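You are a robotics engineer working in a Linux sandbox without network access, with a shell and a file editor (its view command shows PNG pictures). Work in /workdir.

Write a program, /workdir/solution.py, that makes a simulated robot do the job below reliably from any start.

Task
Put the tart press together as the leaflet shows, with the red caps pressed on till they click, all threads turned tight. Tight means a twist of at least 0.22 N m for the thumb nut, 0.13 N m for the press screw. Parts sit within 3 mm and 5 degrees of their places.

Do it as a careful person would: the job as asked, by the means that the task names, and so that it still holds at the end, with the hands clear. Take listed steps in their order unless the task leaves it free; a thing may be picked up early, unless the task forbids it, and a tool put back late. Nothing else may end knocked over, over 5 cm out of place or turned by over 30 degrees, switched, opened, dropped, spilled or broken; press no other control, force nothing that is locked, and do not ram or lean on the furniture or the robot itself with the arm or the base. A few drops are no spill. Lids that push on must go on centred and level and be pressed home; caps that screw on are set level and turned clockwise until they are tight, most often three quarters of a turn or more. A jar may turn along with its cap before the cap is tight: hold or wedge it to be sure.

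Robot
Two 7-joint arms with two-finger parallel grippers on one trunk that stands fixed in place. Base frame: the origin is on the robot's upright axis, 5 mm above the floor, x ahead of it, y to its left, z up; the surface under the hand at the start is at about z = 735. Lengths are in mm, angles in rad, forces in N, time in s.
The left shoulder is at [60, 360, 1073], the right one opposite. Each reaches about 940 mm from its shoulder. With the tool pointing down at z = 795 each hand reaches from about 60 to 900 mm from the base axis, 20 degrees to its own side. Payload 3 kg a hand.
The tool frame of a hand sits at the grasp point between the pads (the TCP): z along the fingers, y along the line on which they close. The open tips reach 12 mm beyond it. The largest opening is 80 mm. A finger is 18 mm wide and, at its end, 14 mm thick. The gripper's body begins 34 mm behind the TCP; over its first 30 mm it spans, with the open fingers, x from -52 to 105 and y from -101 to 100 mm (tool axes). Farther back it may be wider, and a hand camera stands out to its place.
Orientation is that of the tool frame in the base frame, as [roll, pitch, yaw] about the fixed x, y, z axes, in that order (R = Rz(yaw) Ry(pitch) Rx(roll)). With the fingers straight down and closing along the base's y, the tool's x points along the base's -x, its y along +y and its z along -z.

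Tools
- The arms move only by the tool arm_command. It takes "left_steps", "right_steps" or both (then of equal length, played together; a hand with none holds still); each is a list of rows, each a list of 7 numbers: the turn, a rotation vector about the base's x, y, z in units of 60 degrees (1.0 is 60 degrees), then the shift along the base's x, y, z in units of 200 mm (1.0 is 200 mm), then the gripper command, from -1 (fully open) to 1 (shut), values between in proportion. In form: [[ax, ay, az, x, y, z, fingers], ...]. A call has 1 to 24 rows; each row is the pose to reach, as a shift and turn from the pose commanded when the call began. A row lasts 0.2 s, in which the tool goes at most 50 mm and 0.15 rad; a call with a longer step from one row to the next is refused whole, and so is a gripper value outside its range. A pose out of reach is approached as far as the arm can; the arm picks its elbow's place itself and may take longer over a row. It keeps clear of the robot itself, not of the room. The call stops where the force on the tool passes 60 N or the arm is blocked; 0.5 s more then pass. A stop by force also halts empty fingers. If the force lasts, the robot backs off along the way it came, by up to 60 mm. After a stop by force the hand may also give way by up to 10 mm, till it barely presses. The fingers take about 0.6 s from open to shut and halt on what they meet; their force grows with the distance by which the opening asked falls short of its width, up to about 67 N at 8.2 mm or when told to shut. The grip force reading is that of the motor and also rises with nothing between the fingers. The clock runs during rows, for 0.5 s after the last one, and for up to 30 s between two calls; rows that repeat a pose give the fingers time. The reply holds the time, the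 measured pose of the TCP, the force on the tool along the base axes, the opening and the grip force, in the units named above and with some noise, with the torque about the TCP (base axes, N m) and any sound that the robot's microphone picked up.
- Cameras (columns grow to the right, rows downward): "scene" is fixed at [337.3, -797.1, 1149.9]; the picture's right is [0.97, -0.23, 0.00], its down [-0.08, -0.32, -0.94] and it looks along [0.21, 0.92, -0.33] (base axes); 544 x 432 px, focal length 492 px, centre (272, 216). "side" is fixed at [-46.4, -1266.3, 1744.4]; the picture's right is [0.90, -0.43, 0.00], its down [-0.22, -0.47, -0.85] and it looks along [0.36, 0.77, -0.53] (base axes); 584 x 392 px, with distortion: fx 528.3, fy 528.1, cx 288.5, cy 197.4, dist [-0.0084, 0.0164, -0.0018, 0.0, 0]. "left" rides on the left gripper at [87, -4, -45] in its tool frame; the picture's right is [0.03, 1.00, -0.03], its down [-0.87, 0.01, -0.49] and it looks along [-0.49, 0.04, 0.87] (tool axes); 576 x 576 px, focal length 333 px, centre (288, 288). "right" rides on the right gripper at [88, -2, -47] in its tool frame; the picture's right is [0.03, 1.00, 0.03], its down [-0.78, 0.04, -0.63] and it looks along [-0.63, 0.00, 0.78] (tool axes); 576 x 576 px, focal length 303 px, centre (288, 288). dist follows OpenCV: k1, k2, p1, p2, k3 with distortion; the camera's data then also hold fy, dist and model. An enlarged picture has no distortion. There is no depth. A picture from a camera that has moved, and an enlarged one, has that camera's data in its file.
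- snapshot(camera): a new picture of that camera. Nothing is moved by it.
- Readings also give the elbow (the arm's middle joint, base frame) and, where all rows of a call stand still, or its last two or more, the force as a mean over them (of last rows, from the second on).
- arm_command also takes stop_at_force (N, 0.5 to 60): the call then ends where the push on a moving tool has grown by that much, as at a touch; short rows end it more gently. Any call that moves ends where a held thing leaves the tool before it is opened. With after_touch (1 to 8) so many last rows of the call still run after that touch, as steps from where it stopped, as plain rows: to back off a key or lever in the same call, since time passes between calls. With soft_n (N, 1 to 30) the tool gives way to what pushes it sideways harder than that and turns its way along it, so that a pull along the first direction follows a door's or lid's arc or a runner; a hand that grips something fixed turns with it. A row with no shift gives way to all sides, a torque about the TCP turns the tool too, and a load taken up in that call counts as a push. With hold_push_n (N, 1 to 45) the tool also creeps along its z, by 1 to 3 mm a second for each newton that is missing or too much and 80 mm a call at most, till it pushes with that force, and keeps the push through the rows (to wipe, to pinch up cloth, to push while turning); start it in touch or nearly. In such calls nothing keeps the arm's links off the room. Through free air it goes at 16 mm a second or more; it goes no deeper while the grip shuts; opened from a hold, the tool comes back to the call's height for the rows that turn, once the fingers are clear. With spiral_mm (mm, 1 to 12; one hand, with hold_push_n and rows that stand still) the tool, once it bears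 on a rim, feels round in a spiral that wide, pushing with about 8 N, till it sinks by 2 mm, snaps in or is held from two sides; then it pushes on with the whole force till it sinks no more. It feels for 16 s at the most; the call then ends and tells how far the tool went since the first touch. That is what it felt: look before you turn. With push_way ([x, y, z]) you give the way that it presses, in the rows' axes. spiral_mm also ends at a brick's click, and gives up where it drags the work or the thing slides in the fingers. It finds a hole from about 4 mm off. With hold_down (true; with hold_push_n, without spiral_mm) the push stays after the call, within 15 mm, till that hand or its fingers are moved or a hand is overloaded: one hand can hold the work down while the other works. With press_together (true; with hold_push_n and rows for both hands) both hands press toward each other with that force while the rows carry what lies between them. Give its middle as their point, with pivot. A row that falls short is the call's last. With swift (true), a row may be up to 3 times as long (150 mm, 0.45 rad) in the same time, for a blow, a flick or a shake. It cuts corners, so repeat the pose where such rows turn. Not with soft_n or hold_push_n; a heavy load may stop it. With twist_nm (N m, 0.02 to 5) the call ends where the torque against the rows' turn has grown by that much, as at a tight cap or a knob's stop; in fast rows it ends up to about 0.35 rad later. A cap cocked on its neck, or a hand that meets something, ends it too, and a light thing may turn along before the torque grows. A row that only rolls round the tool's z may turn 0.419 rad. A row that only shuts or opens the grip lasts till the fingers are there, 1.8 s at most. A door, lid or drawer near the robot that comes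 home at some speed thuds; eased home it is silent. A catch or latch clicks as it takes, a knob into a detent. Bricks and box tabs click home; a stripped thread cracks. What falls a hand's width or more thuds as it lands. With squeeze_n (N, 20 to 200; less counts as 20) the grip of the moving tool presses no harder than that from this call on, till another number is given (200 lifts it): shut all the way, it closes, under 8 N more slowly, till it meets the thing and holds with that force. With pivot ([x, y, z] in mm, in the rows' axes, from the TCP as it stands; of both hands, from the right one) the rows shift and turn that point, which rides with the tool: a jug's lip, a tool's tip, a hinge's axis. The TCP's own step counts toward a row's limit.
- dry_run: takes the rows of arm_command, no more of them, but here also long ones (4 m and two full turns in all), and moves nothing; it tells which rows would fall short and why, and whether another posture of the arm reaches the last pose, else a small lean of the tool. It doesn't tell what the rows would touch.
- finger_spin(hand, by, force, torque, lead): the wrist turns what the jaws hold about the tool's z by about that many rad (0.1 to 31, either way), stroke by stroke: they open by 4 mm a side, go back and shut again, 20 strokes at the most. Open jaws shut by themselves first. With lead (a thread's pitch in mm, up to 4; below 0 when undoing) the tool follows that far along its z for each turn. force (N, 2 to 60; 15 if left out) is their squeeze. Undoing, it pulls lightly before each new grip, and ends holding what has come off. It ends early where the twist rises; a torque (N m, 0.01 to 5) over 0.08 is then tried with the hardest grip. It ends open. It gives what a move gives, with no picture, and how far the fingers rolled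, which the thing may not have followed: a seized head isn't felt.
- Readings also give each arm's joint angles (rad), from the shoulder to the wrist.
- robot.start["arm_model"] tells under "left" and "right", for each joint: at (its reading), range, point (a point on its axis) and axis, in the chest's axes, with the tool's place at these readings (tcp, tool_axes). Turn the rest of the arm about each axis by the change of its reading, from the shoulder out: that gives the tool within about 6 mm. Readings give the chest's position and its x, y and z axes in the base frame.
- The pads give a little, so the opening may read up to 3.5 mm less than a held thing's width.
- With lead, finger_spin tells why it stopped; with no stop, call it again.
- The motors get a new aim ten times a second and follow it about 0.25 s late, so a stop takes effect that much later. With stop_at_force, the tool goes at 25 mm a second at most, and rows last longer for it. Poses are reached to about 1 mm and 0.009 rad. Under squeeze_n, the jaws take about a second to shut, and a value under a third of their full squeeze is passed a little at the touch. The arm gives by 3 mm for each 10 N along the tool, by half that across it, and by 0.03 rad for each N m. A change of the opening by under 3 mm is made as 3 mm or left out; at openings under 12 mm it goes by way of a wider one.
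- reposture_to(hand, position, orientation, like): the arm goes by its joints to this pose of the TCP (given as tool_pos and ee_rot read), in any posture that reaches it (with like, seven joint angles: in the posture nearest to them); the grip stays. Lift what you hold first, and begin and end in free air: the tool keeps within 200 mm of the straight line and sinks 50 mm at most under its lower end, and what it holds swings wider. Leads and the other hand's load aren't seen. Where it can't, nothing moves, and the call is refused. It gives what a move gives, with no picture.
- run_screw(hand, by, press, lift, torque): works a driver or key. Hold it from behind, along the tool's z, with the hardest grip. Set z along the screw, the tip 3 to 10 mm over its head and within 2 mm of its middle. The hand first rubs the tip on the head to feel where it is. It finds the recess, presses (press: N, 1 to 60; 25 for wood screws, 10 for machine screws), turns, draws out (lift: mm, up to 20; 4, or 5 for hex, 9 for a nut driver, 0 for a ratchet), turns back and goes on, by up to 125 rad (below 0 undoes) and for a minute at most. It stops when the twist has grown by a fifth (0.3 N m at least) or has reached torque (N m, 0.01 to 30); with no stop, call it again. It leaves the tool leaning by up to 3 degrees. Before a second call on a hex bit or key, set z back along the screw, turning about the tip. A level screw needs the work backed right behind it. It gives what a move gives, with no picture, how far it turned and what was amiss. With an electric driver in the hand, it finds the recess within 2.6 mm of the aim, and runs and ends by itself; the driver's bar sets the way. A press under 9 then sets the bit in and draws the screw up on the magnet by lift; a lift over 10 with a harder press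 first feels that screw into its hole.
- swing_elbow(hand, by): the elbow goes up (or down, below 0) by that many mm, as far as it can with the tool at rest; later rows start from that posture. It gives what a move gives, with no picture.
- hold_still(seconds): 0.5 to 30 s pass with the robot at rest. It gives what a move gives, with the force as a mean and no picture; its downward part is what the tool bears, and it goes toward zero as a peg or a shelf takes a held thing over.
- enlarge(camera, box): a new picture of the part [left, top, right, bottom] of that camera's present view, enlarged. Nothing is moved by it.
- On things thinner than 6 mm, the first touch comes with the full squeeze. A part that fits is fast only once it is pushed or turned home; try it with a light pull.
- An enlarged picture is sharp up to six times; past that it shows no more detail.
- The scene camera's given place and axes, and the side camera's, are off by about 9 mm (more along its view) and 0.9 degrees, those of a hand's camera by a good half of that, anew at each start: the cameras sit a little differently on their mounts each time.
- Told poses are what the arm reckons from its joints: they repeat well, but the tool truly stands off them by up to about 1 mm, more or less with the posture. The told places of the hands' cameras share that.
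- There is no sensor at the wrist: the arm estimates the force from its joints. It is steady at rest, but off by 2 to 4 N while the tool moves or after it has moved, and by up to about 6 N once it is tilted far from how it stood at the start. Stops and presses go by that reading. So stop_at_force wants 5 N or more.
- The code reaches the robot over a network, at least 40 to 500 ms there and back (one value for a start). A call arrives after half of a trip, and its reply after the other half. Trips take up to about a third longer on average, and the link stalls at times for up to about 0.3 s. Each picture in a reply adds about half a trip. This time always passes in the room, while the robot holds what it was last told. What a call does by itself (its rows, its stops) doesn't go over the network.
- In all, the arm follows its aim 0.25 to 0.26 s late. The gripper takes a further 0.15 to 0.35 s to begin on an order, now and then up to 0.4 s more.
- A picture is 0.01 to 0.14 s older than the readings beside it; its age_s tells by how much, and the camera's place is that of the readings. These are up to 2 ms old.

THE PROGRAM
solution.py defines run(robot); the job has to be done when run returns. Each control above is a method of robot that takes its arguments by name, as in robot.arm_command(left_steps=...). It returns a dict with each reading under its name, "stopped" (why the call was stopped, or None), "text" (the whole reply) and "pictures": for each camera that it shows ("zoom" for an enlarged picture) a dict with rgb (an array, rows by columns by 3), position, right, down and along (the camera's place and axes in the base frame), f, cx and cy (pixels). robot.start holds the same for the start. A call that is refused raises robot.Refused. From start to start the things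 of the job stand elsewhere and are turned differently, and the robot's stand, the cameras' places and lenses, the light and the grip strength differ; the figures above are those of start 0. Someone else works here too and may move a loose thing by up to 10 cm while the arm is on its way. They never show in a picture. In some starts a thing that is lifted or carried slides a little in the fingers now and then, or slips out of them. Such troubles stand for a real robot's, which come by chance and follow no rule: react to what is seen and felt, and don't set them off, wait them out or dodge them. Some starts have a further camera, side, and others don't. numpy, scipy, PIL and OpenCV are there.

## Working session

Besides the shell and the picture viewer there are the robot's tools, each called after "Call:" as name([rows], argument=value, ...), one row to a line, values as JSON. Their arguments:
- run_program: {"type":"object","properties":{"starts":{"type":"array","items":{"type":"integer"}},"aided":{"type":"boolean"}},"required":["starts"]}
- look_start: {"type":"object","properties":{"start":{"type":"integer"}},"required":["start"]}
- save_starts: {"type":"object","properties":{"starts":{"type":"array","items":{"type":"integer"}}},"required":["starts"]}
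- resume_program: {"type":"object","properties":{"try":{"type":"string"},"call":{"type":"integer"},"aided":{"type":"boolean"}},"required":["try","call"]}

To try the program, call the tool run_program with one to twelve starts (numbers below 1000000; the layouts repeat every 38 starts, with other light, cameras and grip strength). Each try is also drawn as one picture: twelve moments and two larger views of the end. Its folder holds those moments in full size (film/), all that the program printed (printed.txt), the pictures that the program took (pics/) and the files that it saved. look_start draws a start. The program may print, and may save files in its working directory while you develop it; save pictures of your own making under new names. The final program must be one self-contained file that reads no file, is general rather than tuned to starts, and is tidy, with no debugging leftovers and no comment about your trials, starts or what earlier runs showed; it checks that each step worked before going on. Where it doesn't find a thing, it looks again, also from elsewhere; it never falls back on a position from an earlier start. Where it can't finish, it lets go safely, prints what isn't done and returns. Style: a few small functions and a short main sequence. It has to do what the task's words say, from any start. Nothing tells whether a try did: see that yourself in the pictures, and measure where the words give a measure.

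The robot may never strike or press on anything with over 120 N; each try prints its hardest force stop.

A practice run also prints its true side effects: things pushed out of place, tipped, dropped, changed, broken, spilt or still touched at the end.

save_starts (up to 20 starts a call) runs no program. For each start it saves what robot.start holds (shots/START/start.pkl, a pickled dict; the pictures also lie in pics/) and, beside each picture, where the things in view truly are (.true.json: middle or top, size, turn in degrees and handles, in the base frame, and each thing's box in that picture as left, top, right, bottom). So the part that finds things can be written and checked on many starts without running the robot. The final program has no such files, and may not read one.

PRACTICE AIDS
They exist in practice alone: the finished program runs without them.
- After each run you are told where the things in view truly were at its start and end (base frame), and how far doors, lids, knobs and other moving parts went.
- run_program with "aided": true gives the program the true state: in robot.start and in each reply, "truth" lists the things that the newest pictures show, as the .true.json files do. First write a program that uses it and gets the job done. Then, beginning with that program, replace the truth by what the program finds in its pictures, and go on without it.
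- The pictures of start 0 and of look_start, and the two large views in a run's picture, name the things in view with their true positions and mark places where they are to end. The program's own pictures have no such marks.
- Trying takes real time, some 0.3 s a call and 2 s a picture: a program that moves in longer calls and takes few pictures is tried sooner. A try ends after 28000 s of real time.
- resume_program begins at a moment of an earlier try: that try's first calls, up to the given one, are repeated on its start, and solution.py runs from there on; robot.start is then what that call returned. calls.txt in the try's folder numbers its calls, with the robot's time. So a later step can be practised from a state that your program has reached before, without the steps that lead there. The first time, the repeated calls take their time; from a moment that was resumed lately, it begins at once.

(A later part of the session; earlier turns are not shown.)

```bash
cd /workdir && cat dev/src/k_work.py dev/src/z_dev.py
```

```text
# ---------------------------------------------------------------- looking at a part

def sight_loose(scene, arm, part):
    view = arm.look().mask_hand()
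    others = [thing for thing in [*scene.press, *scene.loose] if thing is not part and norm(thing.at - part.at) < 200]
    seen = best_shift(part, [view], level_shifts(7, 1), 1, others)
    spin = 0.05 * (bool(part.shape.boxes) or abs(part.pose[2, 2]) < 0.97)
    seen = best(refine(seen.put(seen.pose @ yawed(roll)), [view], (3, 3, 0.5, 0, 0, spin), (1.5, 1, 0.6), others)
                for roll in part.shape.rolls)
    note('  loose', part.name, seen.at - part.at, seen.score); show(view, seen)  # dev
    if seen.score < 0.3:
        raise Trouble(f"the {part.name} is not where it was")
    return seen


def sight_held(view, held):
    """The part in the hand's frame, as the view shows it: where it was, or where it has slid to."""
    def refined(thing):
        return refine(thing, [view], (1, 0.3, 1, 0.003, 0.03, 0.003), (2, 1.2, 0.7), axes=view.hand)

    slides = grid(spread(-9, 9, 1), [0], spread(-4, 12, 1)).reshape(-1, 3) @ view.hand[:3, :3].T
    kept = refined(held.put(view.hand @ held.pose))
    slid = best(refined(best_shift(held.put(view.hand @ pitched(lean) @ held.pose), [view], slides)) for lean in (-0.15, 0, 0.15))
    seen = slid if slid.score > kept.score + 0.1 else kept
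    note('  held', held.name, (inv(view.hand) @ seen.pose)[:3, 3] - held.at, turn_of(inv(view.hand) @ seen.pose @ inv(held.pose)) * 1000, kept.score, slid.score, 'SLID' * (seen is slid)); show(view, seen)  # dev
    if seen.score < 0.22:
        raise Trouble(f"the {held.name} is not between the fingers")
    return seen.put(inv(view.hand) @ seen.pose)


def sight_seated(scene, job):
    """The part that was set in last, as it is now, in the frame of its seat."""
    view, (*others, part) = job.arm.look().mask_hand(), scene.press
    scene.sight_base(view)
    kind, seat = KINDS[part.name], scene.seat_for(job)
    part.pose[:3, 3] = seat[:3, 3]
    heights = spread(-3, (kind.entry - kind.level) * scene.scale, 1)[:, None] * (0, 0, 1)
    seen = best(refine(best_shift(part.put(part.pose @ yawed(roll)), [view], heights, 1, others),
                       [view], (0.5, 0.5, 3, 0.02, 0.02, 0.01), (2, 1.2, 0.7), others) for roll in part.shape.rolls)
    note('  seated', part.name, (inv(seat) @ seen.pose)[:3, 3], seen.pose[:2, 2] * 1000, seen.score); show(view, seen)  # dev
    scene.placed[-1] = seen.put(inv(scene.base.pose) @ seen.pose)
    if seen.score < 0.3:
        scene.placed, scene.pending = scene.placed[:-1], None
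        raise Trouble(f"the {part.name} is not in its place")
    return seen.put(inv(seat) @ seen.pose)


# ---------------------------------------------------------------- handling loose parts

def approach(scene, job):
    """Look at the part from above and lower the open hand to it. Returns the part as seen."""
    arm, part = job.arm, job.part
    travel(scene, arm, rise(70) @ job.take, opening=job.width + SLACK, hold=2)
    seen = sight_loose(scene, arm, part)
    turn = np.angle(np.vdot(*(complex(*thing.pose[:2, 2 * (not part.shape.boxes)]) for thing in (part, seen))) + 1e-3)
    pose = frame(seen.at, (0, 0, turn)) @ frame(-part.at) @ job.take
    arm.go(rise(25) @ pose)
    if arm.feel(pose, 8, 5) and (arm.pose - pose)[2, 3] > 1.5:
        raise Trouble(f"something is in the way of the {part.name}")
    return seen


def take_hold(scene, job):
    """Grip the part. Returns it in the hand's frame."""
    arm, seen = job.arm, approach(scene, job)
    held = sight_held(arm.look().mask_hand(), seen.put(inv(arm.pose) @ seen.pose))
    arm.grip(KINDS[held.name].squeeze)
    note('  gripped', arm.opening - job.width, arm.force)  # dev
    if abs(arm.opening + 1 - job.width) > 4:
        raise Trouble(f"the fingers missed the {held.name}")
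    return held


def pick(scene, job):
    job.arm.load = take_hold(scene, job)
    scene.loose.remove(job.part)
    job.arm.go(rise(40) @ job.arm.aim, step=20)


def let_go(job):
    job.arm.open(job.width + SLACK)
    job.arm.go(rise(60) @ job.arm.aim, step=20, hold=2)


def set_down(scene, job, pose):
    """Put the held part on the table, with the hand at about that pose."""
    arm, part = job.arm, job.part.put(pose @ inv(job.take) @ job.part.pose)
    travel(scene, arm, rise(50) @ pose, hold=2)
    pose = part.pose @ inv(sight_held(arm.look().mask_hand(), arm.load).pose)
    arm.go(rise(20) @ pose)
    touched = arm.feel(rise(-4) @ pose)
    note('  set down', touched, (arm.pose - pose)[:3, 3])  # dev
    let_go(job)
    scene.loose.append(sight_loose(scene, arm, part))


def relocate(scene, job):
    pick(scene, job)
    set_down(scene, job, job.leave)


def slide(scene, job):
    """Drag or push a bar over the table."""
    arm, shift = job.arm, job.leave @ inv(job.take)
    if job.action == "drag":
        take_hold(scene, job)
    else:
        approach(scene, job)
        arm.move(frame(RUN_UP * unit((job.leave - job.take)[:3, 3])) @ arm.aim, step=3)
    arm.move(shift @ arm.aim, step=5, stop_at_force=20)
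    note('  slid', (arm.pose - job.leave)[:3, 3], arm.force)  # dev
    let_go(job)
    job.part.pose = shift @ job.part.pose
    job.part.pose = sight_loose(scene, arm, job.part).pose


# ---------------------------------------------------------------- building the press

NUDGES = np.vstack([np.zeros((2, 3)), circle(0, 1, 0, 6)[0], circle(0, 2, 0, 10)[0]])
TORQUE_MARGIN = 0.3     # N m; the arm only estimates its torque


def hover(scene, job):
    """Bring the held part over its seat. Returns the pose of the hand with the part at home."""
    arm, kind = job.arm, KINDS[job.part.name]
    turn = yawed(turn_of(inv(scene.seat_for(job)) @ job.leave @ arm.load.pose)[2])
    if job.part.shape.boxes:
        turn = yawed(np.pi * (turn[0, 0] < 0))
    over = rise((kind.entry - kind.level) * scene.scale + 3)
    travel(scene, arm, rise(22) @ over @ scene.seat_for(job) @ turn @ inv(arm.load.pose), hold=3)
    view = arm.look().mask_hand()
    arm.load = sight_held(view, arm.load)
    if not job.part.shape.boxes:
        scene.sight_base(view, [arm.load.put(view.hand @ arm.load.pose)])
    home = scene.seat_for(job) @ turn @ inv(arm.load.pose)
    arm.go(over @ home, step=15, hold=3)
    return home


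def start_thread(arm, axis):
    """Turn the held part into its thread under a light push. Returns whether it then withstands a light pull."""
    start = rise(-2) @ arm.aim
    arm.move(*(axis @ yawed(-turn) @ inv(axis) @ start for turn in spread(0, FIRST_TURN, 0.1)))
    turned = arm.pose
    arm.feel(rise(9) @ arm.aim, 7, 1.5)
    holds = (arm.pose - turned)[2, 3] < 4
    note('  thread', (turned - start)[2, 3] - 2, (arm.pose - turned)[2, 3], arm.force)  # dev
    return holds


def insert(scene, job, home, nudges):
    """Lower the held part into its place by touch; where it meets a rim, try beside. Returns whether it went in."""
    arm, kind, fall = job.arm, KINDS[job.part.name], drop(scene, job.part.name)
    for nudge in nudges:
        goal = frame(nudge * kind.play) @ home
        arm.move(rise((arm.aim - home)[2, 3]) @ goal)
        touched = arm.feel(rise(fall or -4) @ goal)
        note('  down', job.part.name, touched, nudge[:2], (arm.pose - home)[:3, 3] - (0, 0, fall), arm.force)  # dev
        if ((arm.pose - home)[2, 3] < max(fall, kind.proud * scene.scale) + 3.5
                and (not kind.lead or start_thread(arm, goal @ arm.load.pose))):
            return True
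        arm.move(rise(3) @ arm.aim)
    return False


def mount(scene, job):
    arm = job.arm
    if job.part.shape.boxes:        # a bar in the hand hides the base
        travel(scene, arm, rise(100) @ job.leave, hold=3)
        scene.sight_base(arm.look().mask_hand())
    pick(scene, job)
    arm.clicked = False
    if not any(insert(scene, job, hover(scene, job), nudges) for nudges in (NUDGES[:2], NUDGES)):
        raise Trouble(f"the {job.part.name} does not go in")
    scene.placed.append(arm.load.put(inv(scene.base.pose) @ arm.pose @ arm.load.pose))
    scene.pending = job
    let_go(job)


def press_home(scene, job, forces):
    """Press on the part with the fingertips: astride its post and leaning clear of it, if it is on one."""
    arm, top, points = job.arm, rise(job.part.shape.height), scene.obstacles()
    lean, opening = (0.72, 15) if KINDS[job.part.name].seats == POSTS else (0, 0)
    ways = np.array([tips_on(top @ turn, lean) for turn in ROUND])
    high = points[points[:, 2] > (scene.seat_for(job) @ top)[2, 3] + 10]
    way = ways[costs(scene, arm, scene.seat_for(job) @ ways, opening, high).argmin()]
    travel(scene, arm, rise(65) @ scene.seat_for(job) @ way, opening=opening, hold=4)
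    scene.sight_base(arm.look().mask_hand())
    home = scene.seat_for(job) @ way
    arm.go(rise(14) @ home, step=15)
    for force in forces:
        arm.feel(rise(-30) @ home, force, 1.2)
        note('  pressed', job.part.name, force, (arm.pose - home)[:3, 3], arm.force)  # dev
        if arm.clicked:
            break
    arm.go(rise(65) @ home, step=15, opening=60, hold=3)


def tighten(scene, job, height):
    """Turn the part down from that height over its seat, till it twice in a row takes the torque."""
    arm, kind, points = job.arm, KINDS[job.part.name], scene.obstacles()
    ways = scene.seat_for(job) @ np.array(ROUND) @ grip_on(scene, job.part.name, 0)
    far = points[norm(points[:, :2] - ways[0, :2, 3], axis=1) > 40]
    home = ways[swept(costs(scene, arm, ways, job.width, far), np.pi).argmin()]
    lead, stops = kind.lead * scene.scale, 0
    travel(scene, arm, rise(height + 30) @ home, opening=job.width + 2 * SLACK)
    for _ in range(20):
        arm.go(rise(height) @ home, step=15)
        rolled, reached = arm.spin(min(30 / kind.lead, 12), lead, kind.tight + TORQUE_MARGIN)
        note('  spin', height, rolled, reached, (arm.pose - home)[:3, 3], arm.torque)  # dev
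        height, stops = max(height - lead * rolled / 2 / np.pi, 0), reached * (stops * (rolled < 0.2) + 1)
        arm.open(job.width + 2 * SLACK)
        arm.move(rise(height) @ home @ yawed(np.pi / 2))
        if stops == 2:
            return arm.go(rise(60) @ home, hold=2)
    raise Trouble(f"the {job.part.name} does not get tight")


def is_home(part):
    return norm(part.at) < 3 and part.pose[2, 2] > np.cos(np.radians(5))


def settle(scene, job):
    """Press or turn home the part that was set in last, and see that it is there."""
    kind, part = KINDS[job.part.name], sight_seated(scene, job)
    if kind.lead:
        tighten(scene, job, part.at[2])
        part = sight_seated(scene, job)
    elif kind.proud and part.at[2] < 12:
        press_home(scene, job, (35, 45, 52) if part.name == "cap" else (30,))
        part = sight_seated(scene, job)
    if part.name == "cap" and not job.arm.clicked:
        raise Trouble("the cap did not click")
    if not is_home(part):
        if kind.lead or part.name == "cap":
            raise Trouble(f"the {part.name} is not right down")
        scene.loose.append(scene.press[-1])         # to be taken out and set in anew
        scene.placed.pop()
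    scene.pending = None


ACTIONS = {"mount": mount, "move": relocate, "drag": slide, "push": slide}


def withdraw(scene, job):
    """After a trouble: put back what is still in the hand, let go, and bring the arm to rest."""
    arm = job.arm
    if arm.load and abs(arm.opening - job.width) < 6:
        with suppress(Trouble):
            set_down(scene, job, job.take)
    arm.open(max(arm.opening, job.width + SLACK))
    travel(scene, arm, arm.rest)


def attempt(action, scene, job):
    try:
        action(scene, job)
    except Trouble:
        note('  TROUBLE', traceback.format_exc().splitlines()[-1][-150:])  # dev
        withdraw(scene, job)
        raise


def add_parts(scene, name):
    """Add the parts of that name to the press. After a trouble, look the table over again from elsewhere."""
    shifts = [-25, 25, 0, -50, 10]
    for _ in range(16):
        keep(scene, name)  # dev
        try:
            if scene.pending:
                travel(scene, scene.pending.arm, rise(100) @ scene.pending.leave, hold=2)
            else:
                job = next_job(scene, name)
                note(job.action, job.part.name, job.arm.side, job.cost, job.part.at, job.take[:3, 0], job.leave[:3, 3], job.leave[:3, 0])  # dev
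                attempt(ACTIONS[job.action], scene, job)
            if scene.pending:
                attempt(settle, scene, scene.pending)
            if not scene.free_seats(name):
                return
        except Trouble as trouble:
            if not shifts:
                raise
            print(f"Looking again: {trouble}.")
            scene.look_again(shifts.pop(0))
    raise Trouble(f"the {name} could not be brought into its place")


def run(robot):
    todo, scene = list(KINDS), None
    try:
        scene = Scene([Arm(robot, "left"), Arm(robot, "right")])
        todo = [name for name in todo if scene.free_seats(name) or scene.pending and scene.pending.part.name == name]  # dev
        while todo:
            add_parts(scene, todo[0])
            todo.pop(0)
        print("The tart press is put together.")
    except Trouble as trouble:
        print(f"Stopped: {trouble}. Not done: {', '.join(todo)}.")
    for arm in scene.arms if scene else ():
        with suppress(Trouble):
            travel(scene, arm, arm.rest)


# ---- dev hooks
import pickle, os, time, traceback, io
np.set_printoptions(precision=2, suppress=True, linewidth=220)
DEV = dict(calls=0, time=0, shown=0, t0=time.time(), log=[])
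def _fmt(x):
    if isinstance(x, (float, np.floating)): return f'{x:.2f}'
    if isinstance(x, (list, tuple)): return '(' + ' '.join(map(_fmt, x)) + ')'
    if isinstance(x, np.ndarray) and x.ndim == 1: return '[' + ' '.join(map(_fmt, x)) + ']'
    return str(x)
def note(*a):
    with open('notes.txt', 'a') as f: f.write(f"{DEV['calls']} " + ' '.join(map(_fmt, a)) + '\n')
def heard(reply):
    return {k: v for k, v in reply.items() if k not in DEV['keys'] and 'mean force' not in k and 'stops so far' not in k and 'as much as was asked' not in str(v)}
def show(view, *things):
    im = np.clip(np.exp(view.image) - 20, 0, 255).astype('u1')
    for t in things:
        for u in view.outline(t.shape, t.pose)[1]: cv2.circle(im, tuple((u * 16).round().astype(int)), 10, (255, 0, 255), -1, cv2.LINE_AA, 4)
    DEV['shown'] += 1
    cv2.imwrite(f"o{DEV['calls']:03d}_{DEV['shown']:03d}.jpg", im[..., ::-1])
class _P(pickle.Pickler):
    def persistent_id(self, o):
        if isinstance(o, _Spy): return 'robot'
        if isinstance(o, type) and globals().get(o.__name__) is o and o.__module__ == Arm.__module__: return o.__name__
class _U(pickle.Unpickler):
    def persistent_load(self, n): return DEV.get('robot') if n == 'robot' else globals()[n]
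def keep(state, name=''):
    note('== keep', name, 'sim', DEV['time'], 'real', time.time() - DEV['t0'])
    with open(f"s{DEV['calls']:03d}.pkl", 'wb') as f: _P(f).dump(state)
def restore(path): return _U(open(path, 'rb')).load()
class _Spy:
    def __init__(s, robot): s.r = robot; s.start = robot.start; s.Refused = robot.Refused
    def __getattr__(s, n):
        def call(**k):
            DEV['calls'] += 1
            r = getattr(s.r, n)(**k)
            DEV['time'] = r.get('time_s', DEV['time']); DEV['truth'] = r.get('truth', DEV.get('truth'))
            if 'time_s' in r:
                DEV['last'] = r
                if heard(r): note('   *', n, heard(r))
            return r
        return call
_look = Arm.look
def _logged_look(self):
    pic = self.robot.snapshot(camera=self.side)['pictures'][self.side]
    DEV['log'].append(dict(pic, rgb=cv2.imencode('.png', pic['rgb'])[1], tag=DEV['calls'], p=self.pose[:3, 3], R=self.pose[:3, :3], w=self.opening, side=self.side, mount=self.mount, truth=DEV.get('truth')))
    return View(pic, self)
Arm.look = _logged_look
_run, _Scene = run, Scene
def run(robot):
    DEV['robot'] = spy = _Spy(robot)
    DEV['keys'] = set(robot.start) | {'stopped', 'text', 'pictures', 'truth'} | {f"{s} joints allow a turn about the tool's z of" for s in ('left', 'right')}
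    DEV['keys'] = {k for k in DEV['keys'] if 'sound' not in k and 'heard' not in k}
    if robot.start.get('time_s', 1) > 0:
        path = open('/workdir/dev/resume.txt').read().strip(); old = restore(path); DEV['calls'] = int(path.split('/s')[-1][:-4])
        def init(self, arms):
            self.__dict__.update(old.__dict__); arms[:] = old.arms
        Scene.__init__ = init
    try:
        if os.path.exists('/workdir/dev/exp.py'): exec(open('/workdir/dev/exp.py').read(), globals())
        _run(spy)
    except Exception:
        note('\n'.join(l for l in traceback.format_exc().splitlines()[4:] if '^^' not in l and '~~' not in l)); print(traceback.format_exc()[-100:])
    note('== end sim', DEV['time'], 'real', time.time() - DEV['t0'])
    pickle.dump(DEV['log'], open('log.pkl', 'wb'))
```

```bash
cd /workdir && cat dev/src/g_arm.py dev/src/h_calib.py dev/src/i_scene.py
```

```text
# ---------------------------------------------------------------- the arms

DOWN = pitched(np.pi)       # the tool pointing down, its camera toward -x


def downward(at, yaw=0.0):
    return frame(at, (0, 0, yaw)) @ DOWN


class Linkage:
    """An arm's kinematics, for many postures at once."""

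    def __init__(self, start, side):
        model = start["arm_model"][side]
        self.chest = frame(start["chest position"], turn_of(np.transpose(start["chest axes"])))
        self.tool = frame(model["tcp"], turn_of(np.transpose(model["tool_axes"])))
        self.at, self.range, self.point, self.axis = (np.array(model[key]) for key in ("at", "range", "point", "axis"))
        self.sign = 1 if side == "left" else -1

    def forward(self, joints):
        """The tool's poses, and a point and the axis of each joint."""
        poses, points, axes = np.tile(self.chest, (len(joints), 1, 1)), [], []
        for point, axis, angles in zip(self.point, self.axis, (joints - self.at).T):
            step = np.tile(np.eye(4), (len(joints), 1, 1))
            step[:, :3, :3] = Rotation.from_rotvec(angles[:, None] * axis).as_matrix()
            step[:, :3, 3] = point - step[:, :3, :3] @ point
            poses = poses @ step
            points.append(poses[:, :3] @ (*point, 1))
            axes.append(poses[:, :3, :3] @ axis)
        return poses @ self.tool, np.stack(points, 1), np.stack(axes, 1)

    def solve(self, poses):
        """Joints for the poses, with the elbow up and a little inward, and their strain: under 1 is workable."""
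        poses, rule = np.array(poses), np.array([0, 0.3, 1, 0, 0, 0, 0])
        joints = np.tile([0, 0.3, 0, 2, 0, 0.9, -0.8], (len(poses), 1))
        for _ in range(25):
            now, points, axes = self.forward(joints)
            miss = np.c_[(poses - now)[:, :3, 3] / 300,
                         Rotation.from_matrix((poses @ inv(now))[:, :3, :3]).as_rotvec(), -joints @ rule]
            slopes = np.dstack([np.cross(axes, now[:, None, :3, 3] - points) / 300, axes, np.tile(rule, (len(poses), 1))])
            step = np.linalg.solve(slopes @ slopes.transpose(0, 2, 1) + 1e-3 * np.eye(7), slopes @ miss[..., None])[..., 0]
            joints += np.c_[step[:, :6].clip(-0.3, 0.3), step[:, 6]]
        middle = self.range.mean(1)
        joints = (joints - middle + np.pi) % (2 * np.pi) - np.pi + middle
        spare = np.minimum(joints - self.range[:, 0], self.range[:, 1] - joints)
        spare[:, 3] = np.minimum(joints[:, 3] - 0.5, 0.1 + 5 * spare[:, 3])
        return joints, np.maximum((0.7 - spare.min(1)) / 0.6, norm(miss, axis=1) / 0.003)

    def balls(self, joints):
        """Middles of balls of 62 mm radius that make up wrist, forearm and elbow."""
        _, points, axes = self.forward(joints)
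        wrist, elbow = points[:, 5], points[:, 3]
        return np.stack([wrist + share * (elbow - wrist) + self.sign * side * axes[:, 5]
                         for share in (0, 0.2, 0.4) for side in (-70, 30)]
                        + [elbow + side * axes[:, 3] for side in (-55, 55)], 1)


class Arm:
    def __init__(self, robot, side):
        self.robot, self.side, self.links = robot, side, Linkage(robot.start, side)
        self.sign = self.links.sign
        self.rest = downward((350, 330 * self.sign, 1100))
        self.mount = np.eye(4)      # how the camera stands off its told place
        self.fingers, self.clicked = -1.0, False
        self.load = None            # the part that it holds, in the hand's frame
        self.read(robot.start)
        self.aim = self.pose

    def read(self, reply):
        def reading(name):
            return np.array(reply[f"{self.side}_{name}"])

        self.pose = frame(reading("tool_pos"), Rotation.from_euler("xyz", reading("ee_rot")).as_rotvec())
        self.force, self.opening = reading("contact_force"), float(reading("gripper_width"))
        self.torque, self.joints = reading("wrist_torque"), reading("joint angles")  # dev
        self.clicked |= any(sound in str(reply.get("heard")) for sound in ("snap", "click"))

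    def call(self, control, **arguments):
        try:
            return getattr(self.robot, control)(**arguments)
        except self.robot.Refused as refusal:
            raise Trouble(f"the robot refused a move: {refusal}") from None

    def arrive(self, reply, aim):
        """Take in a move's reply. Where the move fell short, the robot goes on from the pose it reached."""
        self.read(reply)
        miss = inv(aim) @ self.pose
        strayed = norm(miss[:3, 3]) > 3 + 0.6 * norm(self.force) or norm(turn_of(miss)) > 0.05
        if (strayed or reply['stopped']) and 'as much as was asked' not in str(reply['stopped']): note('   move', self.side, miss[:3, 3], turn_of(miss) * 1000, self.force)  # dev
        self.aim = self.pose if strayed or reply["stopped"] else aim

    def look(self):
        return View(self.robot.snapshot(camera=self.side)["pictures"][self.side], self)

    def move(self, *goals, opening=None, step=45, hold=0, **options):
        """Go straight through these poses and stay for so many rows. Returns the last reply."""
        if opening is not None:
            self.fingers = float(np.clip(1 - opening / 40, -1, 1))
        poses = [self.aim]
        for start, goal in zip([self.aim, *goals], goals):
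            shift, turn = (goal - start)[:3, 3], turn_of(inv(start) @ goal)
            shares = np.linspace(0, 1, int(max(norm(shift) / step, norm(turn) / 0.13)) + 2)[1:]
            poses += [frame(shift * share) @ start @ frame(turn=turn * share) for share in shares]
        poses = poses[1:] + poses[-1:] * hold
        for first in range(0, len(poses), 22):
            rows = [[*(turn_of(pose @ inv(self.aim)) * 3 / np.pi).tolist(),
                     *((pose - self.aim)[:3, 3] / 200).tolist(), self.fingers] for pose in poses[first:first + 22]]
            reply = self.call("arm_command", **{f"{self.side}_steps": rows}, **options)
            self.arrive(reply, poses[first + len(rows) - 1])
            if reply["stopped"]:
                break
        return reply

    def go(self, goal, **options):
        """A straight move through free air."""
        for _ in range(2):
            if self.move(goal, **options)["stopped"]:
                break
            if norm((self.pose - goal)[:3, 3]) < 4:
                return
        raise Trouble(f"the {self.side} hand did not get where it was sent")

    def swing(self, goal):
        """A move by the joints through free air, which ends in the arm's usual posture."""
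        angles = Rotation.from_matrix(goal[:3, :3]).as_euler("xyz")
        self.arrive(self.call("reposture_to", hand=self.side, position=goal[:3, 3].tolist(), orientation=angles.tolist(),
                              like=self.links.solve([goal])[0][0].tolist()), goal)
        if abs(self.joints - self.links.solve([goal])[0][0]).max() > .1: note('  posture', self.joints, self.links.solve([goal]))  # dev
        if norm((self.pose - goal)[:3, 3]) > 8:
            raise Trouble(f"the {self.side} arm did not get where it was sent")

    def feel(self, goal, force=6, step=3):
        """Go slowly toward the goal till the hand meets something. Returns whether it did."""
        start = self.aim
        touched = bool(self.move(goal, step=step, stop_at_force=force)["stopped"])
        if touched:
            way = unit((goal - start)[:3, 3])
            self.aim = frame(way * (way @ (self.pose - goal)[:3, 3])) @ goal
        return touched

    def grip(self, squeeze):
        self.move(opening=0, hold=7, squeeze_n=squeeze)

    def open(self, opening):
        self.load = None
        self.move(opening=opening, hold=3)

    def spin(self, angle, lead, torque):
        """Turn what is between the fingers clockwise. Returns how far they rolled, and whether the torque was reached."""
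        reply = self.call("finger_spin", hand=self.side, by=angle, lead=min(lead, 4), torque=torque, force=25)
        self.read(reply)
        self.aim = self.pose
        return reply["fingers rolled"], "torque asked" in str(reply["stopped"])


PADS = Shape(boxes=[((-8.5, y, -5.4), (8.5, y + 9.2, 11.2)) for y in (40, -49.2)])
SURVEY = [(560, 300, 0), (760, 300, 0), (740, 50, 0), (600, 50, -1.57), (560, 50, 0), (360, 50, 0), (360, 320, 0)]


def look_from(arm, poses):
    for pose in poses:
        with suppress(Trouble):
            arm.swing(pose)
        arm.open(80)
        yield arm.look()


def survey(arm, shift=0):
    return list(look_from(arm, [downward((x - abs(shift) / 2, y * arm.sign + shift, 1080), yaw * arm.sign) for x, y, yaw in SURVEY]))


def calibrate(arm, views):
    """Set the arm's camera mount from its open pads and the base. Returns the base's x, y, z, yaw and scale."""
    def pads(numbers):
        arm.mount = frame(numbers[:3], numbers[3:6])
        return [(bare, PADS, bare.hand)] * 3

    def pads_and_base(numbers):
        pose = frame(numbers[6:9], (0, 0, numbers[9])) @ np.diag([*[numbers[10]] * 3, 1])
        return pads(numbers) + [(view, SHAPES["base"], pose) for view in views]

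    bare, camera = deepcopy(views[0], {id(arm): arm}), views[0].told[:3, :3]
    bare.image = np.mean([view.image for view in views], 0)
    shifts = grid(spread(-12, 12, 1.5), spread(-12, 12, 1.5), spread(-24, 24, 2)).reshape(-1, 3)
    seen = best_shift(Thing("pads", PADS, bare.hand), [bare], shifts @ camera.T)
    mount = fit(pads, [*(bare.hand[:3, 3] - seen.at) @ camera, 0, 0, 0], (2, 1.5, 1, 0.6), [10] * 3 + [1e-6] * 3)
    pads(mount)
    edges = EdgeMap([view.mask_hand() for view in views], 740, (380, -350), (850, 450))
    pose, _ = max((match for scale in (0.94, 0.99) for foot in range(0, 37, 6) for match in
                   edges.matches(SHAPES["base"].scaled(scale), 7 * scale, foot, 1, np.arange(0, np.pi, 0.06), 3)),
                  key=lambda match: match[1])
    doubt = [3] * 3 + [0.005] * 3 + [10] * 3 + [0.1, 0.02]
    numbers = fit(pads_and_base, [*mount, *pose[:3, 3], turn_of(pose)[2], 0.965], (10, 8, 6, 4, 3, 2, 1.5, 1), doubt)
    note('cal', arm.side, numbers[:3], numbers[3:6] * 1000, numbers[6:9], numbers[9:] * 1000)  # dev
    over = [downward(numbers[6:9] + (0, 0, 190), -yaw * arm.sign) for yaw in (0, 1.57, 3.14)]
    views = [view.mask_hand() for view in look_from(arm, over)]
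    numbers = fit(pads_and_base, numbers, (2, 1.5, 1, 0.7, 0.5), doubt)
    note('cal', arm.side, numbers[:3], numbers[3:6] * 1000, numbers[6:9], numbers[9:] * 1000)  # dev
    pads(numbers)
    return numbers[6:]


# ---------------------------------------------------------------- what is where

class Scene:
    """The table, the press so far, the loose parts and what else stands about."""

    def __init__(self, arms):
        self.arms, self.loose, self.placed, self.clutter = arms, [], [], np.zeros((0, 3))
        self.pending = None         # the job whose part is in its place but not yet known to be home
        views, bases = [], []
        for arm in arms:
            arm.swing(arm.rest)
        for arm in arms:
            views += survey(arm)
            bases.append(calibrate(arm, views[-len(SURVEY):]))
            arm.swing(arm.rest)
        *at, yaw, self.scale = np.mean(bases, 0)
        self.shapes = {name: shape.scaled(self.scale) for name, shape in SHAPES.items()}
        self.base = Thing("base", self.shapes["base"], frame(at, (0, 0, yaw)))
        self.table = at[2] - PLATE * self.scale
        edges = EdgeMap(views, self.table, *WORK_AREA)
        self.wall, self.leaflet = find_wall(views, self.table), find_leaflet(edges, self.scale)
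        self.read_table(edges)

    def look_again(self, shift):
        """Find all loose things anew, from places shifted by so much."""
        views = []
        for arm in self.arms:
            views += [view.mask_hand() for view in survey(arm, shift)]
            arm.swing(arm.rest)
        self.read_table(EdgeMap(views, self.table, *WORK_AREA))

    def read_table(self, edges):
        """Find the parts that stand upright, the wooden block, the parts that lie, and the rest."""
        names, taken = [name for name in KINDS for _ in self.free_seats(name)], self.taken([], 3)
        self.loose = pick_out([part for name in set(names) - {"screw"} for part in find_standing(
            edges, name, self.shapes[name], KINDS[name].rim * self.scale, KINDS[name].colour, 8)
            if part.score > 0.6 and taken(part.cloud).mean() < 0.4], names)
        block = find_block(edges, self.scale, self.taken(self.loose, 12))
        names = list((Counter(names) - Counter(part.name for part in self.loose)).elements())
        known, taken = self.press + self.loose + block, self.taken(self.loose + block, 5)
        self.loose += pick_out([part for name in set(names) if not self.shapes[name].boxes
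                                for part in find_lying(edges, name, self.shapes[name], KINDS[name].colour, known, taken)
                                if part.score > 1.2 and taken(part.cloud).mean() < 0.4], names)
        self.clutter = np.vstack([np.zeros((0, 3)), *(thing.cloud for thing in block),
                                  *find_dishes(edges, self.taken(self.loose + block, 12))])
        note('loose', len(self.loose), [(t.name[:3], int(t.at[0]), int(t.at[1]), t.score) for t in (block + self.loose[::-1])])  # dev

    def taken(self, things, margin):
        """A test for places that lie on these things or the base, or under the leaflet, or in the wall."""
        def test(points):
            card = apply(inv(self.leaflet.pose), points)
            return ((tree.query(points[..., :2], distance_upper_bound=margin)[0] < margin)
                    | (card[..., 0] > -margin) & (abs(card[..., 1]) < self.leaflet.shape.radius + margin)
                    | (apply(inv(self.wall), points)[..., 1] > -25 - margin))

        tree = cKDTree(np.vstack([thing.cloud for thing in [self.base, *things]])[:, :2])
        return test

    @property
    def press(self):
        return [self.base] + [part.put(self.base.pose @ part.pose) for part in self.placed]

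    def obstacles(self, but=None):
        things = [self.leaflet, *self.press, *self.loose]
        return np.vstack([self.clutter, *(thing.cloud for thing in things if thing is not but)])

    def width(self, name):
        return KINDS[name].width * self.scale

    def seat(self, name, x):
        return self.base.pose @ frame(np.array([x, 0, KINDS[name].level]) * self.scale)

    def seat_for(self, job):
        name = job.part.name
        return min((self.seat(name, x) for x in KINDS[name].seats), key=lambda seat: norm((seat - job.leave)[:2, 3]))

    def free_seats(self, name):
        return [x for x in KINDS[name].seats
                if not any(part.name == name and abs(part.at[0] - x) < 20 for part in self.placed)]

    def sight_base(self, view, others=()):
        """Take the base's place from this view, as the arm reckons it in its present posture."""
        seen = refine(self.base, [view], (1, 1, 1, 0, 0, 0.005), (2, 1.2, 0.7), [*self.press[1:], *others])
        note('  base', seen.at - self.base.at, turn_of(seen.pose @ inv(self.base.pose))[2] * 1000, seen.score)  # dev
        if seen.score > 0.3:
            self.base = seen
```

```bash
cd /workdir && cat dev/src/j_plan.py dev/src/c_vision.py
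```

```text
# ---------------------------------------------------------------- planning

LEANS = (0, 0.2, -0.2, 0.35, -0.35, 0.5, -0.5, 0.65, -0.65, 0.8, -0.8, 1.05, -1.05, -1.3, -1.6, -1.9)
ROUND = [yawed(angle) for angle in np.radians(range(0, 360, 5))]
SLACK = 9           # by so much the jaws are wider than a part as they come and go
RUN_UP = 5          # so far from a bar the fingers come down to push it
FIRST_TURN = 0.8    # by so much a part is turned into its thread before it is let go


@dataclass
class Job:
    """An arm takes hold of a part with its hand at one pose, and lets go with it at another."""
    action: str
    cost: float
    arm: Arm
    part: Thing
    width: float
    take: np.ndarray
    leave: np.ndarray = None


def cheapest(jobs):
    return min((job for job in jobs if job.cost < np.inf), key=lambda job: job.cost, default=None)


def room(scene, pose, balls, opening, points):
    """How far a hand and its arm stay from the points, and, but for the fingers, from table and wall."""
    boxes, near = hand_boxes(opening), apply(inv(pose), points)
    near = near[(abs(near - (25, 0, -120)) < (125, 135, 165)).all(1)][:, None]
    gaps = np.maximum(boxes[:, 0] - near, near - boxes[:, 1])
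    gaps = norm(np.maximum(gaps, 0), axis=2) + np.minimum(gaps.max(2), 0)
    corners, high = apply(pose, HAND_CORNERS), points[points[:, 2] > balls[:, 2].min() - 90]
    return min(gaps.min(initial=30), cdist(balls, high).min(initial=92) - 62,
               corners[:, 2].min() - scene.table, -apply(inv(scene.wall), corners)[:, 1].max(),
               balls[:, 2].min() - scene.table - 70, -apply(inv(scene.wall), balls)[:, 1].max() - 70)


def costs(scene, arm, poses, width, points):
    """How awkward it is to come down to each of the hand poses; infinite where it cannot be done."""
    poses, found = np.array(poses), np.full(len(poses), np.inf)
    points = points[cKDTree(poses[:, :2, 3]).query(points[:, :2])[0] < 400]
    joints, strains = arm.links.solve(poses)
    other, = (other for other in scene.arms if other is not arm)
    strains = np.max([strains, arm.links.solve(rise(120) @ poses)[1], 1.45 + poses[:, 2, 2],
                      (400 - norm((poses - other.rest)[:, :2, 3], axis=1)) / 150], 0)
    for n, (pose, balls, strain) in enumerate(zip(poses, arm.links.balls(joints), strains)):
        if strain < 1 and (gap := room(scene, pose, balls, width + SLACK, points)) > 1.5:
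            found[n] = strain ** 2 + 12 / min(gap, 15) + 0.05 * pose[0, 0] + 3 * (1 + pose[2, 2])
    return found


def swept(costs, angle):
    """The costs of turning clockwise by that angle, given those of poses that go ROUND."""
    rounds = costs.reshape(-1, len(ROUND))
    return np.max([np.roll(rounds, n, 1) for n in range(int(angle / 2 / np.pi * len(ROUND)) + 1)], 0).ravel()


def grip_on(scene, name, lean, offset=0):
    """The hand's pose in the frame of a part that it grips; a lean above zero raises the camera."""
    height = max(KINDS[name].tips * scene.scale + 5, 5 * np.cos(lean) + 9 * abs(np.sin(lean)) + 1)
    return frame((offset, 0, height), (0, lean, 0)) @ rise(7) @ DOWN


def tips_on(place, lean):
    """The hand's pose with its fingertips resting on the place."""
    return place @ pitched(lean) @ frame((-8 * np.sign(lean), 0, 12)) @ DOWN


def turns(part, count):
    """The turns about its axis that leave a part the same, and its y axis level."""
    up = part.pose[2, :3]
    if part.shape.boxes or abs(up[2]) > 0.97:
        return [yawed(angle) for angle in np.linspace(0, 2 * np.pi, 2 if part.shape.boxes else count, False)]
    return [yawed(np.arctan2(up[1], up[0]) + half) for half in (0, np.pi)]


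def takes_on(scene, part, count, leans=None, offsets=(0,)):
    """Hand poses for gripping the part, from so many sides; at its usual lean unless others are given."""
    return [part.pose @ turn @ grip_on(scene, part.name, lean, offset) for turn, lean, offset in
            product(turns(part, count), leans or [KINDS[part.name].lean], offsets)]


def any_takes(scene, part):
    """All hand poses at which the part can be lifted, in lists by its width there."""
    yield scene.width(part.name), takes_on(scene, part, 36, LEANS, range(-30, 31, 15) if part.shape.boxes else (0, -3, 3))
    if part.name == "screw":        # by the faces of its knob
        low, high = part.shape.turned[0][1][-2:, 1]
        rim = frame((14 * scene.scale, 0, (low + high) / 2), (0, np.pi / 2, 0))
        yield high - low, [part.pose @ turns(part, 1)[0] @ rim @ yawed(side) @ pitched(lean) @ rise(7) @ DOWN
                           for side, lean in product((-np.pi / 2, np.pi / 2), LEANS[:9])]


def drop(scene, name):
    """How far a part slides down its post by itself, since the post's top would meet the palm."""
    kind = KINDS[name]
    return max((POST_TOP - kind.level - kind.tips) * scene.scale - 42, 0) * (kind.seats == POSTS)


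def mounting_jobs(scene, part):
    """The ways to bring the part straight to a free seat."""
    name, width, points = part.name, scene.width(part.name), scene.obstacles(part)
    seats = [rise(drop(scene, name)) @ scene.seat(name, x) for x in scene.free_seats(name)]
    takes = takes_on(scene, part, len(ROUND))
    leaves = [pose for seat in seats for pose in takes_on(scene, part.put(seat), len(ROUND))]
    high = points[points[:, 2] > seats[0][2, 3] + KINDS[name].tips * scene.scale + 1]
    for arm in scene.arms:
        first = costs(scene, arm, takes, width, points)
        second = costs(scene, arm, leaves, width, high)
        if KINDS[name].lead:
            second = swept(second, FIRST_TURN)
        yield Job("mount", first.min() + second.min() + norm(arm.pose[:3, 3] - part.at) / 1000,
                  arm, part, width, takes[first.argmin()], leaves[second.argmin()])


def gaps_at(scene, part, places):
    """How far the part would stay from all else at each of the places, as seen from above."""
    tree = cKDTree(scene.obstacles(part)[:, :2])
    return np.array([tree.query(apply(place, part.shape.cloud[::3])[:, :2])[0].min() for place in places])


def handiness(scene, part, places, offsets=(0,)):
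    """What it would cost each arm to take the part in the usual way from each of the places."""
    takes = [take for place in places for take in takes_on(scene, part.put(place), 4, offsets=offsets)]
    return np.array([costs(scene, arm, takes, scene.width(part.name), scene.obstacles(part)).reshape(len(places), -1).min(1)
                     for arm in scene.arms])


def shifting_jobs(scene, action, part, width, takes, paths, later):
    """The jobs that lead the part along one of these paths of poses; later is what it costs to go on from there."""
    points = scene.obstacles(part)
    for arm in scene.arms:
        first = costs(scene, arm, takes, width, points) + np.sqrt(norm((takes @ rise(7))[:, :2, 3] - part.middle[:2], axis=1)) / 4
        for n in first.argsort()[:min(3, np.isfinite(first).sum())]:
            hands = paths @ inv(part.pose) @ takes[n]
            second = costs(scene, arm, hands.reshape(-1, 4, 4), width, points).reshape(len(paths), -1).max(1) + later
            yield Job(action, first[n] + second.min(), arm, part, width, takes[n], hands[second.argmin(), -1])


def moving_jobs(scene, part):
    """The ways to carry the part to a roomy place on the table. All but the screw are to stand upright there."""
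    rest = inv(frame((*part.middle[:2], scene.table))) @ part.pose if part.name == "screw" else np.eye(4)
    places = np.array([frame((x, y, scene.table), (0, 0, turn)) @ rest for x, y, turn in
                       product(range(380, 741, 40), range(-400, 401, 40), np.arange(8) * np.pi / 4)])
    gaps = gaps_at(scene, part, places)
    remote = norm(places[:, :2, 3] - (480, 0), axis=1) / 200 + 100 / gaps.clip(1, 80)
    chosen = [n for n in remote.argsort() if gaps[n] > 20 and norm(places[n, :3, 3] - part.at) > 60][:200]
    later = remote[chosen] + handiness(scene, part, places[chosen]).clip(0, 8).sum(0)
    for width, takes in any_takes(scene, part):
        yield from shifting_jobs(scene, "move", part, width, takes, places[chosen, None], later)


def sliding_jobs(scene, action, bar, width, takes, slides):
    """The jobs that bring a bar to a handier place by one of these slides, each a shift and a turn."""
    paths = np.array([[frame(shift * share) @ bar.pose @ yawed(turn * share) for share in np.linspace(0, 1, 9)]
                      for shift, turn in [(np.zeros(3), 0), *slides]])
    gaps = gaps_at(scene, bar, paths.reshape(-1, 4, 4)).reshape(len(paths), -1)
    free = gaps.min(1) >= min(gaps[0, 0] - 1, 6)
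    ends = paths[free, -1]
    later = np.minimum(handiness(scene, bar, ends), 8 + handiness(scene, bar, ends, (-110, 110))).min(0).clip(0, 20)
    later += 30 / gaps[free, -1].clip(5, 25) + norm(ends[:, :3, 3] - bar.at, axis=1) / 100
    if chosen := [n for n in later.argsort()[:12] if later[n] < later[0] - 1]:
        yield from shifting_jobs(scene, action, bar, width, takes, paths[free][chosen, ::2], later[chosen])


def dragging_jobs(scene, bar):
    """The ways to drag a bar over the table by any stretch of it."""
    skew = np.arctan(np.tan(turn_of(scene.base.pose @ inv(bar.pose))[2])).clip(-0.4, 0.4)
    takes = takes_on(scene, bar, 2, LEANS[:9], spread(-117, 117, 10) * scene.scale)
    return sliding_jobs(scene, "drag", bar, scene.width(bar.name), takes, product(level_shifts(90, 15), (0, skew)))


def pushing_jobs(scene, bar):
    """The ways to push a bar: at an end, at the middle of a side, or near the end of a side, which swings it round."""
    pushes = [(0, 0, 19, 0), (1, 60, 11, 0), (1, 0, 11, -1), (1, 0, 11, 1)]
    for (axis, width, finger, end), sign in product(pushes, (-1, 1)):
        way = sign * bar.pose[:3, axis]
        start = frame(-way * (SLAB[1][axis] * scene.scale + finger + RUN_UP) + end * 100 * bar.pose[:3, 0]) @ bar.pose
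        takes = [start @ yawed(side) @ grip_on(scene, bar.name, lean) for side, lean in product((-np.pi / 2, np.pi / 2), LEANS[:9])]
        slides = [(way * far, sign * end * far / 55) for far in (range(5, 31, 5) if end else range(15, 200, 15))]
        yield from sliding_jobs(scene, "push", bar, width, takes, slides)


def next_job(scene, name):
    """Mount a part of that name if one is at hand; else bring it to hand; else clear what hems it in."""
    parts = [part for part in scene.loose if part.name == name]
    if not parts:
        raise Trouble(f"no {name} is to be seen")
    if job := cheapest(job for part in parts for job in mounting_jobs(scene, part)):
        return job
    gaps = {part: min(cdist(part.cloud, wanted.cloud).min() for wanted in parts) for part in scene.loose}
    for part in sorted((part for part in gaps if gaps[part] < 100), key=gaps.get):
        kinds = (moving_jobs, dragging_jobs, pushing_jobs) if part.shape.boxes else (moving_jobs,)
        if job := cheapest(job for jobs in kinds for job in jobs(scene, part)):
            return job
    raise Trouble(f"the {name} is out of the hands' reach")


def travel(scene, arm, goal, **options):
    """Go up, across and down to the goal, as low as leaves room. The other arm goes to rest first."""
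    for other in scene.arms:
        if other is not arm and goal is not arm.rest and norm(other.pose - other.rest) > 10:
            travel(scene, other, other.rest)
    points, start = scene.obstacles(), arm.aim
    tree = cKDTree(points)
    for height in scene.table + np.arange(80, 360, 30):
        up, over = (rise(max(height - pose[2, 3], 0)) @ pose for pose in (start, goal))
        joints = np.linspace(*arm.links.solve([up, over])[0], 30)
        if all(room(scene, pose, balls, 80, points) > 20
               and (not arm.load or tree.query(apply(pose, arm.load.cloud[::3]))[0].min() > 20)
               for pose, balls in zip(arm.links.forward(joints)[0], arm.links.balls(joints))):
            break
    note('  travel', height - scene.table)  # dev
    arm.go(up)
    arm.swing(over)
    arm.go(goal, **options)


# ---------------------------------------------------------------- fitting edge models to pictures

def sample(image, pixels):
    return cv2.remap(image, pixels.astype("f4"), None, cv2.INTER_LINEAR)


class View:
    """A picture from a hand camera, with the state of that hand."""

    def __init__(self, picture, arm):
        self.arm, self.hand, self.opening = arm, arm.pose, arm.opening
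        axes = np.c_[picture["right"], picture["down"], picture["along"]]
        self.told = frame(picture["position"], turn_of(axes))
        self.f, self.centre = picture["f"], np.array([picture["cx"], picture["cy"]]) - 0.5
        self.image = cv2.GaussianBlur(np.log(picture["rgb"].astype("f4") + 20), (0, 0), 0.7)
        self.striking = np.tanh(norm(self.image - np.log(cv2.medianBlur(picture["rgb"], 91) + np.float32(20)), axis=2) ** 2 * 3)
        self.open = np.pad(np.ones(np.subtract(self.image.shape[:2], 6), "u1"), 3)

    @property
    def camera(self):
        return self.told @ self.arm.mount

    def pixels(self, points):
        """Pixels of points that are given in the camera's frame."""
        return points[..., :2] / np.maximum(points[..., 2:], 1) * self.f + self.centre

    def project(self, points):
        return self.pixels(apply(inv(self.camera), points))

    def pixel_size(self, points):
        return np.median(apply(inv(self.camera), points)[:, 2]) / self.f

    def mask_hand(self):
        for box in hand_boxes(self.opening)[:7]:
            corners = self.project(apply(self.hand, grid(*box.T).reshape(-1, 3)))
            cv2.fillConvexPoly(self.open, cv2.convexHull(corners.astype("i4")), 0)
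        self.open = cv2.erode(self.open, np.ones((5, 5), "u1"))
        return self

    def clear_of(self, things):
        """A mask of the pixels that show neither the hand nor these things."""
        pixels = self.project(np.vstack([thing.cloud for thing in things]))
        clear = self.open.copy()
        clear[tuple(np.rint(pixels[self.shows(pixels), ::-1]).astype(int).T)] = 0
        return cv2.erode(clear, np.ones((5, 5), "u1"))

    def shows(self, pixels):
        return sample(self.open, pixels[None])[0] > 0

    def outline(self, shape, pose, others=()):
        """The shape's edge points that are in sight, with their pixels and normals."""
        eye = self.camera[:3, 3]
        points, tangents = shape.lines(apply(inv(pose), eye))
        pixels = self.project(apply(pose, points))
        normals = unit(self.project(apply(pose, points + 0.1 * tangents)) - pixels)[:, ::-1] * (1, -1)
        seen = self.shows(pixels)
        for other in [Thing("", shape, pose), *others]:
            back = inv(other.pose)
            seen[seen] = ~other.shape.hides(apply(back @ pose, points[seen]), apply(back, eye))
        return points[seen], pixels[seen], normals[seen]

    def edge_offsets(self, pixels, normals, reach):
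        """How far along each normal the clearest near edge lies, in pixels; nan for none."""
        steps = np.arange(-np.ceil(reach) - 1, np.ceil(reach) + 1.1, 0.5)
        colours = sample(self.image, pixels[:, None] + normals[:, None] * steps[:, None])
        slope = norm(colours[:, 2:] - colours[:, :-2], axis=2)
        steps, before, here, after = steps[2:-2], slope[:, :-2], slope[:, 1:-1], slope[:, 2:]
        peaks = (here >= before) & (here > after) & (here > 0.035)
        merit = peaks * np.sqrt(here) * np.exp(-(steps / reach) ** 2)
        offsets = steps + 0.25 * (before - after) / np.minimum(before - 2 * here + after, -1e-6)
        best = np.arange(len(pixels)), merit.argmax(1)
        return np.where(merit[best] > 0, offsets[best], np.nan)

    def agreement(self, pixels, across):
        """Near 1 where the picture changes along these steps and not at right angles to them."""
        def change(step):
            return cv2.transform((sample(self.image, pixels + step) - sample(self.image, pixels - step)) ** 2, np.ones((1, 3)))

        wanted, unwanted = change(across), change(across[:, ::-1] * (1, -1))
        return (wanted - unwanted) / (wanted + unwanted + 0.03) * sample(self.open, pixels)


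def fit(sightings, guess, reaches, doubt, others=()):
    """Tune numbers till the model's edges lie on those of the pictures.

    sightings(numbers) lists (view, shape, pose); edges are sought within each reach (mm) in turn.
    doubt is how far each number may be off; others are things that may hide edges.
    """
    def misses(numbers, matches):
        out = [(numbers - guess) / doubt]
        for (view, _, pose), (points, pixels, normals, weight) in zip(sightings(numbers), matches):
            out.append(((view.project(apply(pose, points)) - pixels) * normals).sum(1) * weight)
        return np.concatenate(out)

    numbers = guess = np.array(guess, float)
    for reach in reaches:
        matches = []
        for view, shape, pose in sightings(numbers):
            points, pixels, normals = view.outline(shape, pose, others)
            offsets, size = np.zeros(0), 1
            if len(points):
                size = view.pixel_size(apply(pose, points))
                offsets = view.edge_offsets(pixels, normals, max(reach / size, 1.5))
            good = np.isfinite(offsets)
            matches.append((points[good], (pixels + normals * offsets[:, None])[good], normals[good], min(size, 0.4)))
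        miss = misses(numbers, matches)
        slopes = np.array([misses(numbers + step, matches) - miss for step in np.eye(len(guess)) * 1e-4]).T / 1e-4
        change = np.zeros(len(guess))
        for _ in range(12):
            weight = 1 / (1 + (4 * (miss + slopes @ change) / reach) ** 2)
            weight[:len(guess)] = 1
            change = -np.linalg.solve(slopes.T * weight @ slopes, slopes.T * weight @ miss)
        numbers = numbers + change
    return numbers


def best_shift(thing, views, shifts, blur=1.0, others=(), fill=0):
    """The thing, moved by that one of the shifts which lays it on the most edges, and scored.

    fill is the weight for covering pixels that are unlike their surroundings.
    """
    merit, count = np.zeros(len(shifts)), 0
    for view in views:
        points, _, normals = view.outline(thing.shape, thing.pose, others)
        if len(points):
            points = apply(thing.pose, points)
            across = normals * max(blur / view.pixel_size(points), 1)
            merit += view.agreement(view.project(points + shifts[:, None]), across).sum(1)
            merit += fill * len(points) * sample(view.striking, view.project(thing.cloud[::5] + shifts[:, None])).mean(1)
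            count += len(points)
    return Thing(thing.name, thing.shape, frame(shifts[merit.argmax()]) @ thing.pose, merit.max() / max(count, 30))


def refine(thing, views, doubt, reaches=(3, 2, 1, 0.6), others=(), axes=np.eye(4)):
    """The thing as the views show it, scored; doubt is how far it may shift and turn in those axes."""
    middle = frame(thing.middle, turn_of(axes))

    def moved(numbers):
        return middle @ frame(numbers[:3], numbers[3:]) @ inv(middle) @ thing.pose

    numbers = fit(lambda numbers: [(view, thing.shape, moved(numbers)) for view in views],
                  np.zeros(6), reaches, np.maximum(doubt, 1e-6), others)
    return best_shift(thing.put(moved(numbers)), views, np.zeros((1, 3)), 0.7, others)
```

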